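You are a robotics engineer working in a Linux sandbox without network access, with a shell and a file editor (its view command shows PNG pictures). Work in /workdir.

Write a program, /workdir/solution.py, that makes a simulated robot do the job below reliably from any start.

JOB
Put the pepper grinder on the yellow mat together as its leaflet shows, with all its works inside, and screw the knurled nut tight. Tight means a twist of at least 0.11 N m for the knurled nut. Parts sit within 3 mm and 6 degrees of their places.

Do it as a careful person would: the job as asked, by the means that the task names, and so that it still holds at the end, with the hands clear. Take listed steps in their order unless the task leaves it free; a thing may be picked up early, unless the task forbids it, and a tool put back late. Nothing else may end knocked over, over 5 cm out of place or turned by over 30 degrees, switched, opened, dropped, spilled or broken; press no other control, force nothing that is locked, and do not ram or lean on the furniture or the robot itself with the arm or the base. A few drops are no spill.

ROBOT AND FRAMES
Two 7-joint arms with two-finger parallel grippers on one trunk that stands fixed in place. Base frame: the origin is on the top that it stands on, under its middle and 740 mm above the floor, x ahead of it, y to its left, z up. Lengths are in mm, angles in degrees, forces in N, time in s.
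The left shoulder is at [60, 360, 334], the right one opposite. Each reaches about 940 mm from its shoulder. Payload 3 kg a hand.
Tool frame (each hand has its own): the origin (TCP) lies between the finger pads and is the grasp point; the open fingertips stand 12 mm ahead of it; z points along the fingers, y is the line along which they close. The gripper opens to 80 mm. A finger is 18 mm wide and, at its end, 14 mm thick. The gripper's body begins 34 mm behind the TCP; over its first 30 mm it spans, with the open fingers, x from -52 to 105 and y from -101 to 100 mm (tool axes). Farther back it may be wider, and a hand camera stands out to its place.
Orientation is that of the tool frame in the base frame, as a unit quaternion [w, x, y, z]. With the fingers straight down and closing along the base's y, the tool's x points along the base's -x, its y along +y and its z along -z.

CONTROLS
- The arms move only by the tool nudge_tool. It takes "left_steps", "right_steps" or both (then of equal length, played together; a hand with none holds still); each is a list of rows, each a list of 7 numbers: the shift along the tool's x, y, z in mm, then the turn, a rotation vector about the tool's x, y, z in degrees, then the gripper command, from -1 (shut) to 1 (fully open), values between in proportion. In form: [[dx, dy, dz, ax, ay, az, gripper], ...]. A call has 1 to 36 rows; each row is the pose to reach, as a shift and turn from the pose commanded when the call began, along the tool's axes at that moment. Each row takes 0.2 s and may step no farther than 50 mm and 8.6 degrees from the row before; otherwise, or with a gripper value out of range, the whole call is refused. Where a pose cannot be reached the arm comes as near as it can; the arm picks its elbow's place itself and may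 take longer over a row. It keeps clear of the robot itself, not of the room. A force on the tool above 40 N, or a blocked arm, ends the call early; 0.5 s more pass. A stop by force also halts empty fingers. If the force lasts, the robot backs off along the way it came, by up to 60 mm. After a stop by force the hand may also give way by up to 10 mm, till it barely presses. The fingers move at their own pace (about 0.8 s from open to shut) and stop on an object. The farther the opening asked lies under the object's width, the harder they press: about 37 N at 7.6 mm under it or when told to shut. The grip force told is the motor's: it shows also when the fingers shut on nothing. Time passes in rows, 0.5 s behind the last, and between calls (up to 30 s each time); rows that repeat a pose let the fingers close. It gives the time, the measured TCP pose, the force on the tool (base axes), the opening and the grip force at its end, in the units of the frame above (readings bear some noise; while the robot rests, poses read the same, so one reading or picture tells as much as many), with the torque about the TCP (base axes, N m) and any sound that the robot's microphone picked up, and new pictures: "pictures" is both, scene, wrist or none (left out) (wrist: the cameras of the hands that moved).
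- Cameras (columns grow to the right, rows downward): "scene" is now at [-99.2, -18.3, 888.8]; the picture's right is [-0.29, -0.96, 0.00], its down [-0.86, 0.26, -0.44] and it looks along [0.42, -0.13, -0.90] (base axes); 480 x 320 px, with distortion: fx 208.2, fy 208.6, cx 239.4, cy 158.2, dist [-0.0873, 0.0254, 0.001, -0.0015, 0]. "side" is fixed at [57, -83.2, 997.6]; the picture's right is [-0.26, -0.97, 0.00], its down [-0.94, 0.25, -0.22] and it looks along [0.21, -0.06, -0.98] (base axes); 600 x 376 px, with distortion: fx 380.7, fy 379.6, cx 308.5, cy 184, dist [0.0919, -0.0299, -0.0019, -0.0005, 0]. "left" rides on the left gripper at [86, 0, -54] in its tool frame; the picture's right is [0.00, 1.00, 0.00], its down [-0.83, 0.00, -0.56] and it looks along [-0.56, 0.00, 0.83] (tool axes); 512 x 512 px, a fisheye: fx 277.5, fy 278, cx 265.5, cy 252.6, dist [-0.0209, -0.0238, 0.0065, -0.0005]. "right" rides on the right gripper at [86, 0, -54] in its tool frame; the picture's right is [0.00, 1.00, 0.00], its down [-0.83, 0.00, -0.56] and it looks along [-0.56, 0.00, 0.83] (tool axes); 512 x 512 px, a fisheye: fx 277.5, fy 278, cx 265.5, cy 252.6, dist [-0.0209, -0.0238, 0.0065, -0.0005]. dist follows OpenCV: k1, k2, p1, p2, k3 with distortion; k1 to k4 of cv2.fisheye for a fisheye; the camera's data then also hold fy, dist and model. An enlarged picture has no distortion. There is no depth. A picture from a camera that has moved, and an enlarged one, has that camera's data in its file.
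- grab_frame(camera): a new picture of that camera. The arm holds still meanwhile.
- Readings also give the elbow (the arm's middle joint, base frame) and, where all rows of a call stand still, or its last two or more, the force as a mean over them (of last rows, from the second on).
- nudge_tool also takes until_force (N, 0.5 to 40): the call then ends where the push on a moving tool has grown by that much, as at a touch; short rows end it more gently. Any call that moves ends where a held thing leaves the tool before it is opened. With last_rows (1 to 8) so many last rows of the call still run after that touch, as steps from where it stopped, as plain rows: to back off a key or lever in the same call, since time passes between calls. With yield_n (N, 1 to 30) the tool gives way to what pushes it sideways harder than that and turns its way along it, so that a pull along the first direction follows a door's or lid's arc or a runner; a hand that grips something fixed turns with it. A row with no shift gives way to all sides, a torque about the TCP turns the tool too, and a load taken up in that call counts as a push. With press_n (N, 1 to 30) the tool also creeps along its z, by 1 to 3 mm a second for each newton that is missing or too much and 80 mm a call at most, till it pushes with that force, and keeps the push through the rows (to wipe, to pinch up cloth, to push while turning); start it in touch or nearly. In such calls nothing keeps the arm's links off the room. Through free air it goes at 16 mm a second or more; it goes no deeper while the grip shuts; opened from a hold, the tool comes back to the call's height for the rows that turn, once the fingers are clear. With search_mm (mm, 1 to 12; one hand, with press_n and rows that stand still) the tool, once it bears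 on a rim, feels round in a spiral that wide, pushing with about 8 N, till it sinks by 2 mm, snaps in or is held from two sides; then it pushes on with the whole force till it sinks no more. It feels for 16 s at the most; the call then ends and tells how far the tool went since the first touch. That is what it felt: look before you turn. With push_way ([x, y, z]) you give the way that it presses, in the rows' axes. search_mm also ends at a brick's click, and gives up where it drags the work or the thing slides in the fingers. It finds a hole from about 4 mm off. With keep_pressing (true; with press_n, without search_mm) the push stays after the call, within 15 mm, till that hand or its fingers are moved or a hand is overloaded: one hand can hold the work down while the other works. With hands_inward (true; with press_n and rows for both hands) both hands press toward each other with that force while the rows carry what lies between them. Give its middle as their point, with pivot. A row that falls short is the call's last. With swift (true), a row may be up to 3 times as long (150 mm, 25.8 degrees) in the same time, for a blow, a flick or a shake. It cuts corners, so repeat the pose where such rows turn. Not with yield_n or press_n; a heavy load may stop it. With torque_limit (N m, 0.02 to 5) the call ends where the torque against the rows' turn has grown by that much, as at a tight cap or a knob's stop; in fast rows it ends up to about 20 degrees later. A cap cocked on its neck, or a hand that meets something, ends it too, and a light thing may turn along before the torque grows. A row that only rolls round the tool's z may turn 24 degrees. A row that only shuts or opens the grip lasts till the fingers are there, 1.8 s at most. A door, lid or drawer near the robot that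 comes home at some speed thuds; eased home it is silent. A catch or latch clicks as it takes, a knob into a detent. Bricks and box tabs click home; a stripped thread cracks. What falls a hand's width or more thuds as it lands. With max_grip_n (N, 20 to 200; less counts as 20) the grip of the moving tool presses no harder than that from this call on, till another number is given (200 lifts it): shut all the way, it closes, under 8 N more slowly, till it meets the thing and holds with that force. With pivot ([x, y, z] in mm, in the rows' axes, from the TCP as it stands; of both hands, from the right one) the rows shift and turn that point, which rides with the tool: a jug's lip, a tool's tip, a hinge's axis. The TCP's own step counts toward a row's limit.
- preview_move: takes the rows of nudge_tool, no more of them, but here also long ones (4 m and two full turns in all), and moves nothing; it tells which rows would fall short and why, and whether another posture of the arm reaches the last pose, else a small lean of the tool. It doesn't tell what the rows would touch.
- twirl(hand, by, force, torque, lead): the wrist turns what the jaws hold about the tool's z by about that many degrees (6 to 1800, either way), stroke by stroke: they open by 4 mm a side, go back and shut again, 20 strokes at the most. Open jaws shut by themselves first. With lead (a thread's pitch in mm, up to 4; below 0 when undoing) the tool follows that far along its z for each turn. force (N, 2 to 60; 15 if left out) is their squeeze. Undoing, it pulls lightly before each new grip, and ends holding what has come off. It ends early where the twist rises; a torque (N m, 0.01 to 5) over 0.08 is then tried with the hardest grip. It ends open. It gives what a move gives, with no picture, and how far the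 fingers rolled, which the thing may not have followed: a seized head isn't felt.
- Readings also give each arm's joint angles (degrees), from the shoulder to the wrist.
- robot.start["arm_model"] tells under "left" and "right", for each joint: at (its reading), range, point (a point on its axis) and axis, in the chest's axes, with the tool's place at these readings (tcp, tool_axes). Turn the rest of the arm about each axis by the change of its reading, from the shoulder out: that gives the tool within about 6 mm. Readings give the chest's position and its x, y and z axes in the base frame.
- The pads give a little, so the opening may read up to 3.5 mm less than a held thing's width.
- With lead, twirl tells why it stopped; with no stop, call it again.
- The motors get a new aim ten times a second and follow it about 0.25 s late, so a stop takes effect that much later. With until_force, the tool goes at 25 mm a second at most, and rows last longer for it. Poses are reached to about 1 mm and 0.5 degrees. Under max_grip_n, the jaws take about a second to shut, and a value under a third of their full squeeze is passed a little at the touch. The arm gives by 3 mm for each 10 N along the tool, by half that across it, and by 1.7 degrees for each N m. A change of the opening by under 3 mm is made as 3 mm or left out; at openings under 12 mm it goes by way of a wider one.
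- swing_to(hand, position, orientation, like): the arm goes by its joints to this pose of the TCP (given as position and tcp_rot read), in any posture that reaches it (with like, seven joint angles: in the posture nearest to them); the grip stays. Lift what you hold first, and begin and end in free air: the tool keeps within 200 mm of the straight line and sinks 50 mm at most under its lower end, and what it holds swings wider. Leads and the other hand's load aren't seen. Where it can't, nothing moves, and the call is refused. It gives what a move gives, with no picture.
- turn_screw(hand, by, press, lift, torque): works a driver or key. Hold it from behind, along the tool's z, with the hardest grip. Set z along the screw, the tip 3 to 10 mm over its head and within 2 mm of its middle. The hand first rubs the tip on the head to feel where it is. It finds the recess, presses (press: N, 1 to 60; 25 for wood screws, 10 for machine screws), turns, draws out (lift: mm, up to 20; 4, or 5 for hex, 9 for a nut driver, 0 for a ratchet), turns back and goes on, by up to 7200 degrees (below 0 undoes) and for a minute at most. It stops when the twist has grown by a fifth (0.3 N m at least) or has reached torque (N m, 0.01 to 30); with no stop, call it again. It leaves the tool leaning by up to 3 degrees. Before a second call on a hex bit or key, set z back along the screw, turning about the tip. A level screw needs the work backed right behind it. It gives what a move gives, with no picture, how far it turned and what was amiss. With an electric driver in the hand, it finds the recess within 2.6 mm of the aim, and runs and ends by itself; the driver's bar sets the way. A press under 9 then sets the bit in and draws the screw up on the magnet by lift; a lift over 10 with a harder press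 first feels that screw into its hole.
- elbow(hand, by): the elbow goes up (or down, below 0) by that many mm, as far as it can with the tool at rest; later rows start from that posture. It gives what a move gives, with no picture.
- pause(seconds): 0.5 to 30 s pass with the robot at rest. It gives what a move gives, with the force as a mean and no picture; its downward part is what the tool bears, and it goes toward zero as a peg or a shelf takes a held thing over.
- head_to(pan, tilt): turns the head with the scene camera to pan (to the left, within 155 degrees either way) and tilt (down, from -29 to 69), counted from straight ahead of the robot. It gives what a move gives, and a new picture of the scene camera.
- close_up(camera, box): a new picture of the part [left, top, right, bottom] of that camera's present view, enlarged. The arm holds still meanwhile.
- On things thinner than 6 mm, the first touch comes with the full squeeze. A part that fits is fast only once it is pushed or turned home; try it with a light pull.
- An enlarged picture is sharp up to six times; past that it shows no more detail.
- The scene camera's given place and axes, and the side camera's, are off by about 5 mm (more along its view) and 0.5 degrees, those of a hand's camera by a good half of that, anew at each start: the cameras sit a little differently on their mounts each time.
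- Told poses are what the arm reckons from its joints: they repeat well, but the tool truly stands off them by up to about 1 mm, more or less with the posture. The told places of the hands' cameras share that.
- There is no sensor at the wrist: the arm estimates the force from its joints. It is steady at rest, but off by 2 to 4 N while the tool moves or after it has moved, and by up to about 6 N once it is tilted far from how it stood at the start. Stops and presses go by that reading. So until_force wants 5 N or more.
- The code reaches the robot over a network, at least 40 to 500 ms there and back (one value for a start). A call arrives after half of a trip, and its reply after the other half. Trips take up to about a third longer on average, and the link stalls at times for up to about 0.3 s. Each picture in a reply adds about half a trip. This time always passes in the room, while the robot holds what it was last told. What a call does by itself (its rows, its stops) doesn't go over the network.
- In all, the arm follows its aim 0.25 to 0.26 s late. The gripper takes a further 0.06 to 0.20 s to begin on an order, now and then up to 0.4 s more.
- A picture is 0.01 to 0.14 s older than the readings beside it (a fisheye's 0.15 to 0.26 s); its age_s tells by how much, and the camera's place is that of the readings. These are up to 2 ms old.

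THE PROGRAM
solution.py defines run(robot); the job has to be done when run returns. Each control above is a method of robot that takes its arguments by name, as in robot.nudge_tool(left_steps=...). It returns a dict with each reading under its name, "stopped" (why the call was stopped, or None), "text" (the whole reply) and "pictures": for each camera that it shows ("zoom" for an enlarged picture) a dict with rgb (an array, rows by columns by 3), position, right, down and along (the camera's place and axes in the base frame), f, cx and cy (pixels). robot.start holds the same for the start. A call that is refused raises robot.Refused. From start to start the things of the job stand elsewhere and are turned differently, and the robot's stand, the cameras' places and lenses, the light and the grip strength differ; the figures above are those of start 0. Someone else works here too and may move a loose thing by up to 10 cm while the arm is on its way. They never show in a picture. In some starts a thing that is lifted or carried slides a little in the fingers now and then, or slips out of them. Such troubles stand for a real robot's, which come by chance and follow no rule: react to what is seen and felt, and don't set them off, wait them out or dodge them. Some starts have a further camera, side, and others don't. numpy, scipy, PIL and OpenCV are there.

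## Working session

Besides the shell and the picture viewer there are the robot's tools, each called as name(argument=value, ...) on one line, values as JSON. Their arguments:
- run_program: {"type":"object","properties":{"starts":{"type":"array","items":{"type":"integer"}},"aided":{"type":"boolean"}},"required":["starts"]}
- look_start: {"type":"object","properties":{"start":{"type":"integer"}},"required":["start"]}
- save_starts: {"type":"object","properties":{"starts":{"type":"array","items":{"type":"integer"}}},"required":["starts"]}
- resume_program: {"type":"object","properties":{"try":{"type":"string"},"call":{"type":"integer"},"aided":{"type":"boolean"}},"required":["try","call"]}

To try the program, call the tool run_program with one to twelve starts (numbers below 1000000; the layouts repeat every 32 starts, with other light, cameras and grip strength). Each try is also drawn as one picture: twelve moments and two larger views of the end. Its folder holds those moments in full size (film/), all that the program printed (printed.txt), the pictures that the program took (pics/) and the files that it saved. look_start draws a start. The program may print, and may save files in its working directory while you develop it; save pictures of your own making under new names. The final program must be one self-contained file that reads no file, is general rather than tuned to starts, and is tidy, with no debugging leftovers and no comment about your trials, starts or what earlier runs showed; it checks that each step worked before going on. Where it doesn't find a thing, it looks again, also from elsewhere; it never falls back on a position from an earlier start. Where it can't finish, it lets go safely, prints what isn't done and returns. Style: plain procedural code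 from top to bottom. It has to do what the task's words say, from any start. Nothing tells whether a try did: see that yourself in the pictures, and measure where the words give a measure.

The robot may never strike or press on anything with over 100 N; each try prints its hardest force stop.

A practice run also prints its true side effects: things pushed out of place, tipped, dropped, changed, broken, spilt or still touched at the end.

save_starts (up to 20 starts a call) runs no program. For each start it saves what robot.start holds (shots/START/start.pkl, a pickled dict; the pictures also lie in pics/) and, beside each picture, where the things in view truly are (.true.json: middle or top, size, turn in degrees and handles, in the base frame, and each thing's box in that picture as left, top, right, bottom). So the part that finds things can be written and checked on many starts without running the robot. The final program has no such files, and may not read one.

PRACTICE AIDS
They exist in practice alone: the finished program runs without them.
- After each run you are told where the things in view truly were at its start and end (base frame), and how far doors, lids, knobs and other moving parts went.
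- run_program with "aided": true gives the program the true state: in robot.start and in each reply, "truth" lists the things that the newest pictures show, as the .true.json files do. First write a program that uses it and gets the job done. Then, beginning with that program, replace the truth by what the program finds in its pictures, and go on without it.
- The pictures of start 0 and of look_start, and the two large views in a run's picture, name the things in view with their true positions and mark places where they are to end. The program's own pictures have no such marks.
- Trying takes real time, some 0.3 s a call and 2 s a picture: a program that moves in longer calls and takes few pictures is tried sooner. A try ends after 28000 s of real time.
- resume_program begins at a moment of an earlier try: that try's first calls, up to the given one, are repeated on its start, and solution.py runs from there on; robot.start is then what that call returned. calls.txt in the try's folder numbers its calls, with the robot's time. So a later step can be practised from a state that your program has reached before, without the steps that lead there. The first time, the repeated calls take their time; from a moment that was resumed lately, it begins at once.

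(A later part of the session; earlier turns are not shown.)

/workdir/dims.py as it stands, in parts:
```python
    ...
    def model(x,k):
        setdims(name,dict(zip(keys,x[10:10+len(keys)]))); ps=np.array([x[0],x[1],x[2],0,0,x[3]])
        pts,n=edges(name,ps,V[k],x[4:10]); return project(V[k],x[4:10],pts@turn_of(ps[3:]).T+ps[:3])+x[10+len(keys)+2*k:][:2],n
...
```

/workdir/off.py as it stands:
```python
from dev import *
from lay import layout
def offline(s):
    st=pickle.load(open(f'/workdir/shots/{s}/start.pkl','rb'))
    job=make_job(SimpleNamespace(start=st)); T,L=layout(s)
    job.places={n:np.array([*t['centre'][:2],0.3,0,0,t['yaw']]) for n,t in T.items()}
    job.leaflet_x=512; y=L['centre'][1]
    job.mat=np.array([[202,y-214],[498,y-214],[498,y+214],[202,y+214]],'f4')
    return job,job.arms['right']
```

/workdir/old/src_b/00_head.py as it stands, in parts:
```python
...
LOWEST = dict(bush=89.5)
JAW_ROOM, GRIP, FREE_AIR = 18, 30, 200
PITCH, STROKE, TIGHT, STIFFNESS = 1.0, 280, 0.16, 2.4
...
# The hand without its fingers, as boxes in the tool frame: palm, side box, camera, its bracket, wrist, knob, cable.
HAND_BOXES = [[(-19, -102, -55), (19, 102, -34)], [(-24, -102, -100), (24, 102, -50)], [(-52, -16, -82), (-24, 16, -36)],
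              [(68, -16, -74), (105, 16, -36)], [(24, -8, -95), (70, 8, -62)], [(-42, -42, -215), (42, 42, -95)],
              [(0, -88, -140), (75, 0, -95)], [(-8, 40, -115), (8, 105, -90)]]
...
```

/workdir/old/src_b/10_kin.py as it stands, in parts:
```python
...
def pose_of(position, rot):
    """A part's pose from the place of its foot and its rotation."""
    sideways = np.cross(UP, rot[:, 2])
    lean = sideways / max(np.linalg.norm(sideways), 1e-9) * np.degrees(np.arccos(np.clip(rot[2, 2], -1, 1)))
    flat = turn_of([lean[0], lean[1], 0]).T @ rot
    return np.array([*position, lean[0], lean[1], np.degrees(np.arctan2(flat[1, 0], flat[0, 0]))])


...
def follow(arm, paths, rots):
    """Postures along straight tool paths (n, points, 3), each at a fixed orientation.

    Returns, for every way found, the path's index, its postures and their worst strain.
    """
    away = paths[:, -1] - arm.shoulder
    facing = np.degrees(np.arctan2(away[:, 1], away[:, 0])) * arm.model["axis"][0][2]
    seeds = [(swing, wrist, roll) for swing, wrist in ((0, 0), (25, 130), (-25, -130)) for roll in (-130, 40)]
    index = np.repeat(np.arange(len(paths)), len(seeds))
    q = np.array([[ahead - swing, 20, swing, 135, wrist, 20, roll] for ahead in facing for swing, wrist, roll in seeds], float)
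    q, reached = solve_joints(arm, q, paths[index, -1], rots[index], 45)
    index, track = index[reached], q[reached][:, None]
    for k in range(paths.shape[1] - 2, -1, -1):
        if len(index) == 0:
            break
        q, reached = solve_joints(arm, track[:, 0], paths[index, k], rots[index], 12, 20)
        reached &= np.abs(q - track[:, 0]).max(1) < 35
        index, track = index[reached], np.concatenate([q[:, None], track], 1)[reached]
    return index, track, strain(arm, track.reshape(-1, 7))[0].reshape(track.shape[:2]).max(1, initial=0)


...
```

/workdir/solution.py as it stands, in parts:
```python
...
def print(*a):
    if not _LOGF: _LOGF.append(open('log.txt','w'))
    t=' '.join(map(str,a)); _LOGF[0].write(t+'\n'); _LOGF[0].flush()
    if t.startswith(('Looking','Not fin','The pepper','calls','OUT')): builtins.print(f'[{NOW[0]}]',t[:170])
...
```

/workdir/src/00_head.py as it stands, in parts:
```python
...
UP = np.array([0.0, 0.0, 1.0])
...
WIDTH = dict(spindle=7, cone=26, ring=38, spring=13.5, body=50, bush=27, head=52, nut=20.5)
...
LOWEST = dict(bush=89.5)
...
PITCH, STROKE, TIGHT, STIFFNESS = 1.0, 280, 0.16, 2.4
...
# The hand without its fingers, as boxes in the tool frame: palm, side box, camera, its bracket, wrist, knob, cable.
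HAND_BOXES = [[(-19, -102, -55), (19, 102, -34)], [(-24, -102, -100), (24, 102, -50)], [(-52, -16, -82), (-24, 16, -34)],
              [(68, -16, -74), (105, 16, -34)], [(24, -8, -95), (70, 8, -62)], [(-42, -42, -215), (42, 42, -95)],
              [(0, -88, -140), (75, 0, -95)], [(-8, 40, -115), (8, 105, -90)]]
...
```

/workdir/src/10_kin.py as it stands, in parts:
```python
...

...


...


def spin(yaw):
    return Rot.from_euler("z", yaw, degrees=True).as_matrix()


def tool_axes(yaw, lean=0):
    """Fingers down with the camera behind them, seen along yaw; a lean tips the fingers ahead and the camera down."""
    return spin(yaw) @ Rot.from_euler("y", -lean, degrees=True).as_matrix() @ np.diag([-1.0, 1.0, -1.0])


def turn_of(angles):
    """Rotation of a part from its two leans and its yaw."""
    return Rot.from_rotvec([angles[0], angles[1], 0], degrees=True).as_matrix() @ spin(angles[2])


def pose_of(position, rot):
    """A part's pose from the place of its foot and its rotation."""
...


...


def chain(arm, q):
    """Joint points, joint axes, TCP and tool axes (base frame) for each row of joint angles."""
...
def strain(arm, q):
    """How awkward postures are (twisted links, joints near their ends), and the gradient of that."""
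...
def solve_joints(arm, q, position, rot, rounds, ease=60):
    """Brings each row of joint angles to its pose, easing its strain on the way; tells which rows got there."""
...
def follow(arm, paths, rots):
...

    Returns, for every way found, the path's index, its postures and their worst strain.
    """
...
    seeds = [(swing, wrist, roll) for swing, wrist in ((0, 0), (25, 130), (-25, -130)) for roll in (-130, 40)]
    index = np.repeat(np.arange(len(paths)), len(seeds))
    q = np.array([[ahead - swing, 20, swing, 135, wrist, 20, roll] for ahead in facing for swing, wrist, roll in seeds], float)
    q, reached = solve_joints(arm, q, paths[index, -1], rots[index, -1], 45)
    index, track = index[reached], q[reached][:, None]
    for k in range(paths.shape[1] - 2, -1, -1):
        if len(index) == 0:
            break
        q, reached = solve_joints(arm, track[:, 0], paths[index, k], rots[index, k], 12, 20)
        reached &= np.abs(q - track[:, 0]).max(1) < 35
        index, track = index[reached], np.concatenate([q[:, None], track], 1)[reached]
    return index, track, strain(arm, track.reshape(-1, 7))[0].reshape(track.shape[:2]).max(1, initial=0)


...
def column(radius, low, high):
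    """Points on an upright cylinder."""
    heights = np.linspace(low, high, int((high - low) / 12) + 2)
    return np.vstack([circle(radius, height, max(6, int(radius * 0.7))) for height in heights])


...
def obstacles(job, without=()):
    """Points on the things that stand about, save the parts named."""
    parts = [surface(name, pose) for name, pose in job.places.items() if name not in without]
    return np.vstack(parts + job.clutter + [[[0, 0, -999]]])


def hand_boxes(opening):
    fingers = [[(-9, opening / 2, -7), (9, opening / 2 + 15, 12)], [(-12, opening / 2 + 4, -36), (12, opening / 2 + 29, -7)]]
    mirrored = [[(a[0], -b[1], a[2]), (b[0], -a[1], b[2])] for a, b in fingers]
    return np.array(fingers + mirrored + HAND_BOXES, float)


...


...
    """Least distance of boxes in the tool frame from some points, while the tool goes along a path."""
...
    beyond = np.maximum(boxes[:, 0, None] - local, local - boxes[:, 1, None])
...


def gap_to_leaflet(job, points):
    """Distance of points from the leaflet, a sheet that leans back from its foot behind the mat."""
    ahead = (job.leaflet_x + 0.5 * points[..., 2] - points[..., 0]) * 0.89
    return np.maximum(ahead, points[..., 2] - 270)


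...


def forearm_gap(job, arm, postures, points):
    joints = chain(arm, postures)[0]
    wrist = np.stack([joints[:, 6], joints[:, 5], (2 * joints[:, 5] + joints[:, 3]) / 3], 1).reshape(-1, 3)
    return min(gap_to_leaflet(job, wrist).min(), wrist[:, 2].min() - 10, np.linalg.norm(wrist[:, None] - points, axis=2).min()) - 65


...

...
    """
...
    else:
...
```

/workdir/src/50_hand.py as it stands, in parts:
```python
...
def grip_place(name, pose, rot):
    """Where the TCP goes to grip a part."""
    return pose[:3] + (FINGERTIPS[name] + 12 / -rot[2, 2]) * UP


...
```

```bash
cd /workdir && mkdir -p old/src_b && cp src/* old/src_b/ && python3 - <<'E'
import re
p='src/10_kin.py'; s=open(p).read()
s=s.replace('''    sideways = np.cross(UP, rot[:, 2])
    lean = sideways / max(np.linalg.norm(sideways), 1e-9) * np.degrees(np.arccos(np.clip(rot[2, 2], -1, 1)))
    flat = turn_of([lean[0], lean[1], 0]).T @ rot
    return np.array([*position, lean[0], lean[1], np.degrees(np.arctan2(flat[1, 0], flat[0, 0]))])
''','''    lean = unit(np.cross(UP, rot[:, 2]) + [1e-9, 0, 0]) * np.degrees(np.arccos(np.clip(rot[2, 2], -1, 1)))
    return np.array([*position, lean[0], lean[1], heading((turn_of([lean[0], lean[1], 0]).T @ rot)[:, 0])])


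def tilt_of(pose):
    return np.hypot(pose[3], pose[4])
''')
s=s.replace('''def spin(yaw):''','''def unit(vector):
    return vector / np.linalg.norm(vector)


def heading(vector):
    return np.degrees(np.arctan2(vector[1], vector[0]))


def spin(yaw):''')
s=s.replace('''    """Postures along straight tool paths (n, points, 3), each at a fixed orientation.

    Returns, for every way found, the path's index, its postures and their worst strain.
    """
    away = paths[:, -1] - arm.shoulder
    facing = np.degrees(np.arctan2(away[:, 1], away[:, 0])) * arm.model["axis"][0][2]
''','''    """Postures along tool paths (n, points, 3) with their orientations (n, points, 3, 3).

    Returns, for every way found, the path's index, its postures and their worst strain.
    """
    facing = heading((paths[:, -1] - arm.shoulder).T) * arm.model["axis"][0][2]
''')
s=s.replace("solve_joints(arm, q, paths[index, -1], rots[index], 45)","solve_joints(arm, q, paths[index, -1], rots[index, -1], 45)")
s=s.replace("paths[index, k], rots[index], 12, 20)","paths[index, k], rots[index, k], 12, 20)")
i=s.index('def gap_to_points')
s=s[:i]+'''def box_corners(boxes):
    return boxes[:, [[a, b, c] for a in (0, 1) for b in (0, 1) for c in (0, 1)], np.arange(3)]


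def gap_to_points(path, rots, boxes, points):
    """Least distance of boxes in the tool frame from some points, while the tool goes along a path."""
    local = ((points - np.reshape(path, (-1, 1, 3))) @ rots).reshape(-1, 3)
    local = local[((local > boxes[:, 0].min(0) - 25) & (local < boxes[:, 1].max(0) + 25)).all(1)]
    beyond = np.maximum(boxes[:, 0, None] - local, local - boxes[:, 1, None])
    return (np.linalg.norm(np.maximum(beyond, 0), axis=2) + np.minimum(beyond.max(2), 0)).min(initial=25)


def gap_to_leaflet(job, points):
    """Distance of points from the leaflet, a sheet that leans back from its foot behind the mat."""
    ahead = (job.leaflet_x + 0.5 * points[..., 2] - points[..., 0]) * 0.89
    return np.maximum(ahead, points[..., 2] - 270)


def hand_gap(job, way, boxes, points):
    """Least gap that a hand and its load keep from the things about, the leaflet and (counted more lightly) the table."""
    corners = np.einsum("kij,bcj->kbci", way.rots, box_corners(boxes)) + way.path[:, None, None]
    gap = min(gap_to_leaflet(job, corners).min(), 2.5 * corners[:, 4:4 + len(HAND_BOXES), :, 2].min())
    return min(gap, gap_to_points(way.path, way.rots, boxes, points)) if gap > 0 else gap


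def forearm_gap(job, arm, postures, points):
    joints = chain(arm, postures)[0]
    wrist = np.stack([joints[:, 6], joints[:, 5], (2 * joints[:, 5] + joints[:, 3]) / 3], 1).reshape(-1, 3)
    return min(gap_to_leaflet(job, wrist).min(), wrist[:, 2].min() - 10, np.linalg.norm(wrist[:, None] - points, axis=2).min()) - 65


def way_down(arm, stops, rot, top, cost=0.0):
    """A way of the tool from free air, at the height top, through some stops; its first stop has the index LEAD.

    Where the wrist is too near the arm's own base to come straight down, it comes in on an arc about the shoulder.
    """
    first, shares = stops[0] - arm.shoulder, np.linspace(1, 0, LEAD, endpoint=False)
    if np.hypot(*(first - 207 * rot[:, 2])[:2]) > 320:
        lead, turns = stops[0] + np.outer(shares, max(0, top - stops[0][2]) * UP), np.tile(np.eye(3), (LEAD, 1, 1))
    else:
        low, high = np.arcsin(np.clip([first[2], top + 20 - arm.shoulder[2]] / np.linalg.norm(first), -1, 1))
        turns = Rot.from_rotvec(np.outer(shares * max(0, high - low), unit(np.cross(first, UP)))).as_matrix()
        lead = arm.shoulder + turns @ first
    return SimpleNamespace(path=np.vstack([lead, stops]), rots=np.concatenate([turns @ rot, [rot] * len(stops)]), cost=cost)


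def rank(job, arm, ways, boxes, points):
    """The ways that the arm can go without touching anything, the best first."""
    robot = [column(72, 0, 135) + arm.shoulder * [1, 1, 0], column(58, 145, 300) + arm.shoulder * [1, 1, 0], column(45, 0, 300)]
    for way in ways:
        way.gap = hand_gap(job, way, boxes, np.vstack([points, *robot]))
    ways = [way for way in ways if way.gap > 3]
    if not ways:
        return []
    index, tracks, strains = follow(arm, np.array([way.path for way in ways]), np.array([way.rots for way in ways]))
    ranked = []
    for k in np.unique(index):
        way, easiest = ways[k], np.where(index == k, strains, np.inf).argmin()
        way.posture, way.gap = tracks[easiest, 0], min(way.gap, forearm_gap(job, arm, tracks[easiest], points))
        way.cost += strains[easiest] + (max(0, 22 - way.gap) / 7) ** 2
        if way.gap > 3:
            ranked.append(way)
    return sorted(ranked, key=lambda way: way.cost)


'''
open(p,'w').write(s)
p='src/00_head.py'; s=open(p).read()
s=s.replace("JAW_ROOM, GRIP, FREE_AIR = 18, 30, 200","JAW_ROOM, GRIP, FREE_AIR, LEAD = 18, 30, 200, 5")
s=s.replace("[(-52, -16, -82), (-24, 16, -36)]","[(-52, -16, -82), (-24, 16, -34)]").replace("(105, 16, -36)","(105, 16, -34)")
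open(p,'w').write(s)
E
cat > t5.py <<'E'
from off import *
def gr(job,arm,name,leans,lift):
    pose=job.places[name]; ways=[]
    for lean in leans:
        for yaw in pose[5]+np.arange(0,360,90 if name=='spindle' else 15):
            rot=tool_axes(yaw,lean); place=grip_place(name,pose,rot)
            w=way_down(arm,np.linspace(place+lift*UP,place,5),rot,FREE_AIR+place[2],abs(lean)/12); w.lean=lean; ways.append(w)
    return rank(job,arm,ways,hand_boxes(WIDTH[name]+JAW_ROOM),obstacles(job,[name]))
for s in range(16):
    job,arm=offline(s)
    for name,pose in job.places.items():
        r=np.linalg.norm(pose[:2]-arm.shoulder[:2])
        if r>260: continue
        o=f'{s} {name} r{r:.0f}'
        for lift in (70,48):
            t=time.time(); W=gr(job,arm,name,(0,-12,12,-25,25,-40),lift)
            o+=f' | lift {lift}: {len(W)}'+(f' lean {W[0].lean} cost {W[0].cost:.1f} gap {W[0].gap:.0f} q {W[0].posture.round()}' if W else '')
        print(o,'%.1fs'%(time.time()-t))
E
python3 t5.py
```

```text
0 spindle r207 | lift 70: 6 lean -40 cost 3.9 gap 25 q [ 36. -37.   3. 156.  16.  99.  20.] | lift 48: 10 lean -40 cost 3.9 gap 25 q [ 36. -37.   3. 156.  16.  99.  20.] 0.1s
0 cone r189 | lift 70: 24 lean -40 cost 3.9 gap 20 q [ 18. -28.   4. 164.   7.  84.   4.] | lift 48: 30 lean -40 cost 3.9 gap 20 q [ 18. -28.   4. 164.   7.  84.   4.] 0.6s
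1 cone r144 | lift 70: 5 lean 12 cost 8.9 gap 13 q [  41.  -32.  -19.  167. -149.  -21.   -6.] | lift 48: 6 lean 12 cost 5.7 gap 13 q [  44.  -30.  -25.  167. -140.  -17.  -19.] 0.6s
2 spindle r222 | lift 70: 6 lean -40 cost 3.5 gap 25 q [ 11. -33.   3. 153.  14.  98.  17.] | lift 48: 8 lean -40 cost 3.5 gap 25 q [ 11. -33.   3. 153.  14.  98.  17.] 0.1s
2 head r201 | lift 70: 35 lean -40 cost 3.5 gap 25 q [-26. -26.   3. 161.   4.  84.   2.] | lift 48: 44 lean -40 cost 3.5 gap 25 q [-26. -26.   3. 161.   4.  84.   2.] 0.6s
3 spindle r232 | lift 70: 4 lean 25 cost 2.9 gap 25 q [  34.  -58.    2.  167.   -2.   63. -184.] | lift 48: 4 lean 25 cost 2.9 gap 25 q [  34.  -58.    2.  168.   -2.   58. -184.] 0.1s
4 ring r194 | lift 70: 27 lean 12 cost 5.9 gap 13 q [ 42. -23.  18. 163. 136. -24.  -4.] | lift 48: 31 lean 12 cost 4.7 gap 16 q [ 40. -21.  17. 160. 136. -22.   9.] 0.6s
4 bush r248 | lift 70: 64 lean -25 cost 2.6 gap 23 q [  7. -29.   2. 163.   7.  70.  10.] | lift 48: 62 lean -25 cost 2.6 gap 24 q [  7. -29.   2. 163.   7.  70.  10.] 0.6s
4 nut r141 | lift 70: 5 lean 12 cost 8.5 gap 13 q [ 27. -33.  17. 167. 148. -21.  10.] | lift 48: 2 lean 12 cost 6.4 gap 13 q [ 24. -31.  23. 168. 139. -17.  22.] 0.5s
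5 spring r179 | lift 70: 22 lean -40 cost 4.6 gap 18 q [ 39. -39.   0. 169. -21.  55.  -1.] | lift 48: 24 lean 12 cost 3.8 gap 24 q [ 40. -24.  18. 164. 129. -21.  18.] 0.5s
5 head r229 | lift 70: 62 lean -25 cost 3.0 gap 25 q [  1. -37.  -3. 170.  -4.  42.   1.] | lift 48: 78 lean -25 cost 2.9 gap 25 q [  1. -35.  -3. 169.  -4.  37.   1.] 0.6s
6 cone r192 | lift 70: 35 lean -40 cost 4.2 gap 20 q [-14. -36.   4. 168.  31.  57.  -0.] | lift 48: 49 lean 12 cost 4.1 gap 25 q [  4. -21.  18. 159. 141. -21.   7.] 0.6s
6 spring r232 | lift 70: 52 lean -25 cost 2.9 gap 25 q [ 28. -36.  -2. 169.   1.  41.   2.] | lift 48: 63 lean -25 cost 2.8 gap 25 q [ 29. -33.  -2. 168.   1.  36.   2.] 0.6s
6 body r256 | lift 70: 51 lean -25 cost 2.3 gap 25 q [ 61. -34.   4. 155.   2.  83.  -1.] | lift 48: 58 lean -25 cost 2.3 gap 25 q [ 61. -34.   4. 155.   2.  83.  -1.] 0.5s
6 nut r181 | lift 70: 20 lean 12 cost 5.5 gap 14 q [  30.  -26.  -23.  163. -144.  -22.    8.] | lift 48: 23 lean 12 cost 4.1 gap 25 q [  33.  -24.  -22.  160. -145.  -19.   -3.] 0.5s
7 head r227 | lift 70: 36 lean -25 cost 4.2 gap 15 q [ 44. -38.  -3. 170. -15.  42.  -3.] | lift 48: 45 lean -12 cost 4.0 gap 23 q [  36.  -18.  -19.  156. -135.  -23. -174.] 0.6s
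8 ring r255 | lift 70: 27 lean -12 cost 3.8 gap 22 q [ -12.  -26.   -6.  162. -144.   -5.  -36.] | lift 48: 27 lean -12 cost 3.5 gap 21 q [ -13.  -25.   -3.  162. -139.   -1.  -24.] 0.4s
8 spring r252 | lift 70: 82 lean -25 cost 2.4 gap 25 q [ 24. -27.  -6. 162.  -3.  70.   0.] | lift 48: 89 lean -25 cost 2.4 gap 25 q [ 24. -27.  -6. 162.  -4.  70.   0.] 0.6s
9 spindle r249 | lift 70: 5 lean 25 cost 2.5 gap 25 q [  27.  -37.    2.  154.   -1.   88. -185.] | lift 48: 5 lean 25 cost 2.5 gap 25 q [  27.  -37.    2.  154.   -1.   88. -185.] 0.1s
9 bush r224 | lift 70: 26 lean 12 cost 3.8 gap 21 q [   0.  -20.  -17.  163. -123.  -24.   12.] | lift 48: 30 lean 12 cost 4.2 gap 16 q [   2.  -18.  -17.  161. -121.  -23.   -4.] 0.4s
10 spring r178 | lift 70: 25 lean -40 cost 4.1 gap 21 q [ 28. -39.   5. 168.  12.  55.  -2.] | lift 48: 28 lean -40 cost 4.0 gap 21 q [ 28. -37.   5. 168.  13.  51.  -3.] 0.5s
11 spindle r227 | lift 70: 7 lean -40 cost 3.4 gap 25 q [-22. -31.   5. 152. -11.  98. -18.] | lift 48: 7 lean -40 cost 3.4 gap 25 q [-22. -31.   5. 152. -11.  98. -18.] 0.1s
11 spring r225 | lift 70: 50 lean -25 cost 3.2 gap 22 q [ 38. -37.  -5. 170.  -8.  41.   2.] | lift 48: 68 lean -25 cost 3.1 gap 22 q [ 38. -35.  -5. 170.  -9.  36.   2.] 0.7s
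12 cone r228 | lift 70: 33 lean -25 cost 3.5 gap 17 q [ 42. -36.  -2. 170.   1.  41.   2.] | lift 48: 37 lean -25 cost 3.3 gap 17 q [ 42. -34.  -2. 169.   2.  36.   2.] 0.5s
12 ring r159 | lift 70: 9 lean -40 cost 5.1 gap 17 q [ 20. -44.   5. 171.   7.  54.  -3.] | lift 48: 9 lean 12 cost 4.4 gap 18 q [  25.  -28.  -23.  164. -144.  -18.  -10.] 0.5s
12 spring r253 | lift 70: 33 lean -25 cost 2.6 gap 22 q [ 60. -29.   5. 163.  -8.  69. -19.] | lift 48: 33 lean -25 cost 2.6 gap 22 q [ 60. -29.   5. 163.  -8.  69. -19.] 0.5s
12 body r167 | lift 70: 4 lean -40 cost 4.5 gap 25 q [ 61. -62.   3. 170.   6.  72.  -2.] | lift 48: 4 lean -40 cost 4.5 gap 25 q [ 61. -61.   3. 170.   7.  66.  -3.] 0.4s
13 cone r139 | lift 70: 3 lean 12 cost 13.6 gap 23 q [  88.   42. -158.  168. -142.  -23.  -78.] | lift 48: 6 lean 12 cost 5.1 gap 23 q [ -60.  -31.  -21.  166. -147.  -17.  -17.] 0.5s
13 head r217 | lift 70: 54 lean -40 cost 3.4 gap 25 q [ -6. -22.   0. 158.  -1.  84.  -2.] | lift 48: 62 lean -25 cost 3.3 gap 25 q [ -4. -38.  -3. 171.  -5.  37.   1.] 0.6s
14 spring r243 | lift 70: 52 lean -12 cost 3.9 gap 25 q [  13.  -30.   -6.  167. -133.   -4.  -41.] | lift 48: 61 lean -12 cost 3.5 gap 25 q [  16.  -29.   -6.  166. -128.    1.  -29.] 0.6s
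15 cone r120 | lift 70: 1 lean 25 cost 13.8 gap 5 q [ -82.  -25.  -26.  163. -147.  -31.  -18.] | lift 48: 4 lean 25 cost 12.7 gap 5 q [ -87.  -23.  -24.  164. -136.  -30.  -32.] 0.6s
15 bush r250 | lift 70: 29 lean 12 cost 3.7 gap 25 q [ -28.  -17.  -16.  160. -123.  -23.   23.] | lift 48: 27 lean 12 cost 3.5 gap 25 q [ -40.  -16.   -6.  164. -103.  -25.    1.] 0.5s
15 head r192 | lift 70: 31 lean -12 cost 4.5 gap 22 q [   5.  -25.  -21.  162. -143.  -23. -169.] | lift 48: 38 lean -12 cost 4.1 gap 22 q [   2.  -24.  -22.  164. -127.  -21. -189.] 0.6s
15 nut r229 | lift 70: 50 lean -25 cost 3.0 gap 25 q [-54. -36.  -4. 170.  -6.  41.   2.] | lift 48: 62 lean -25 cost 2.9 gap 25 q [-54. -34.  -4. 169.  -7.  36.   2.] 0.6s
```

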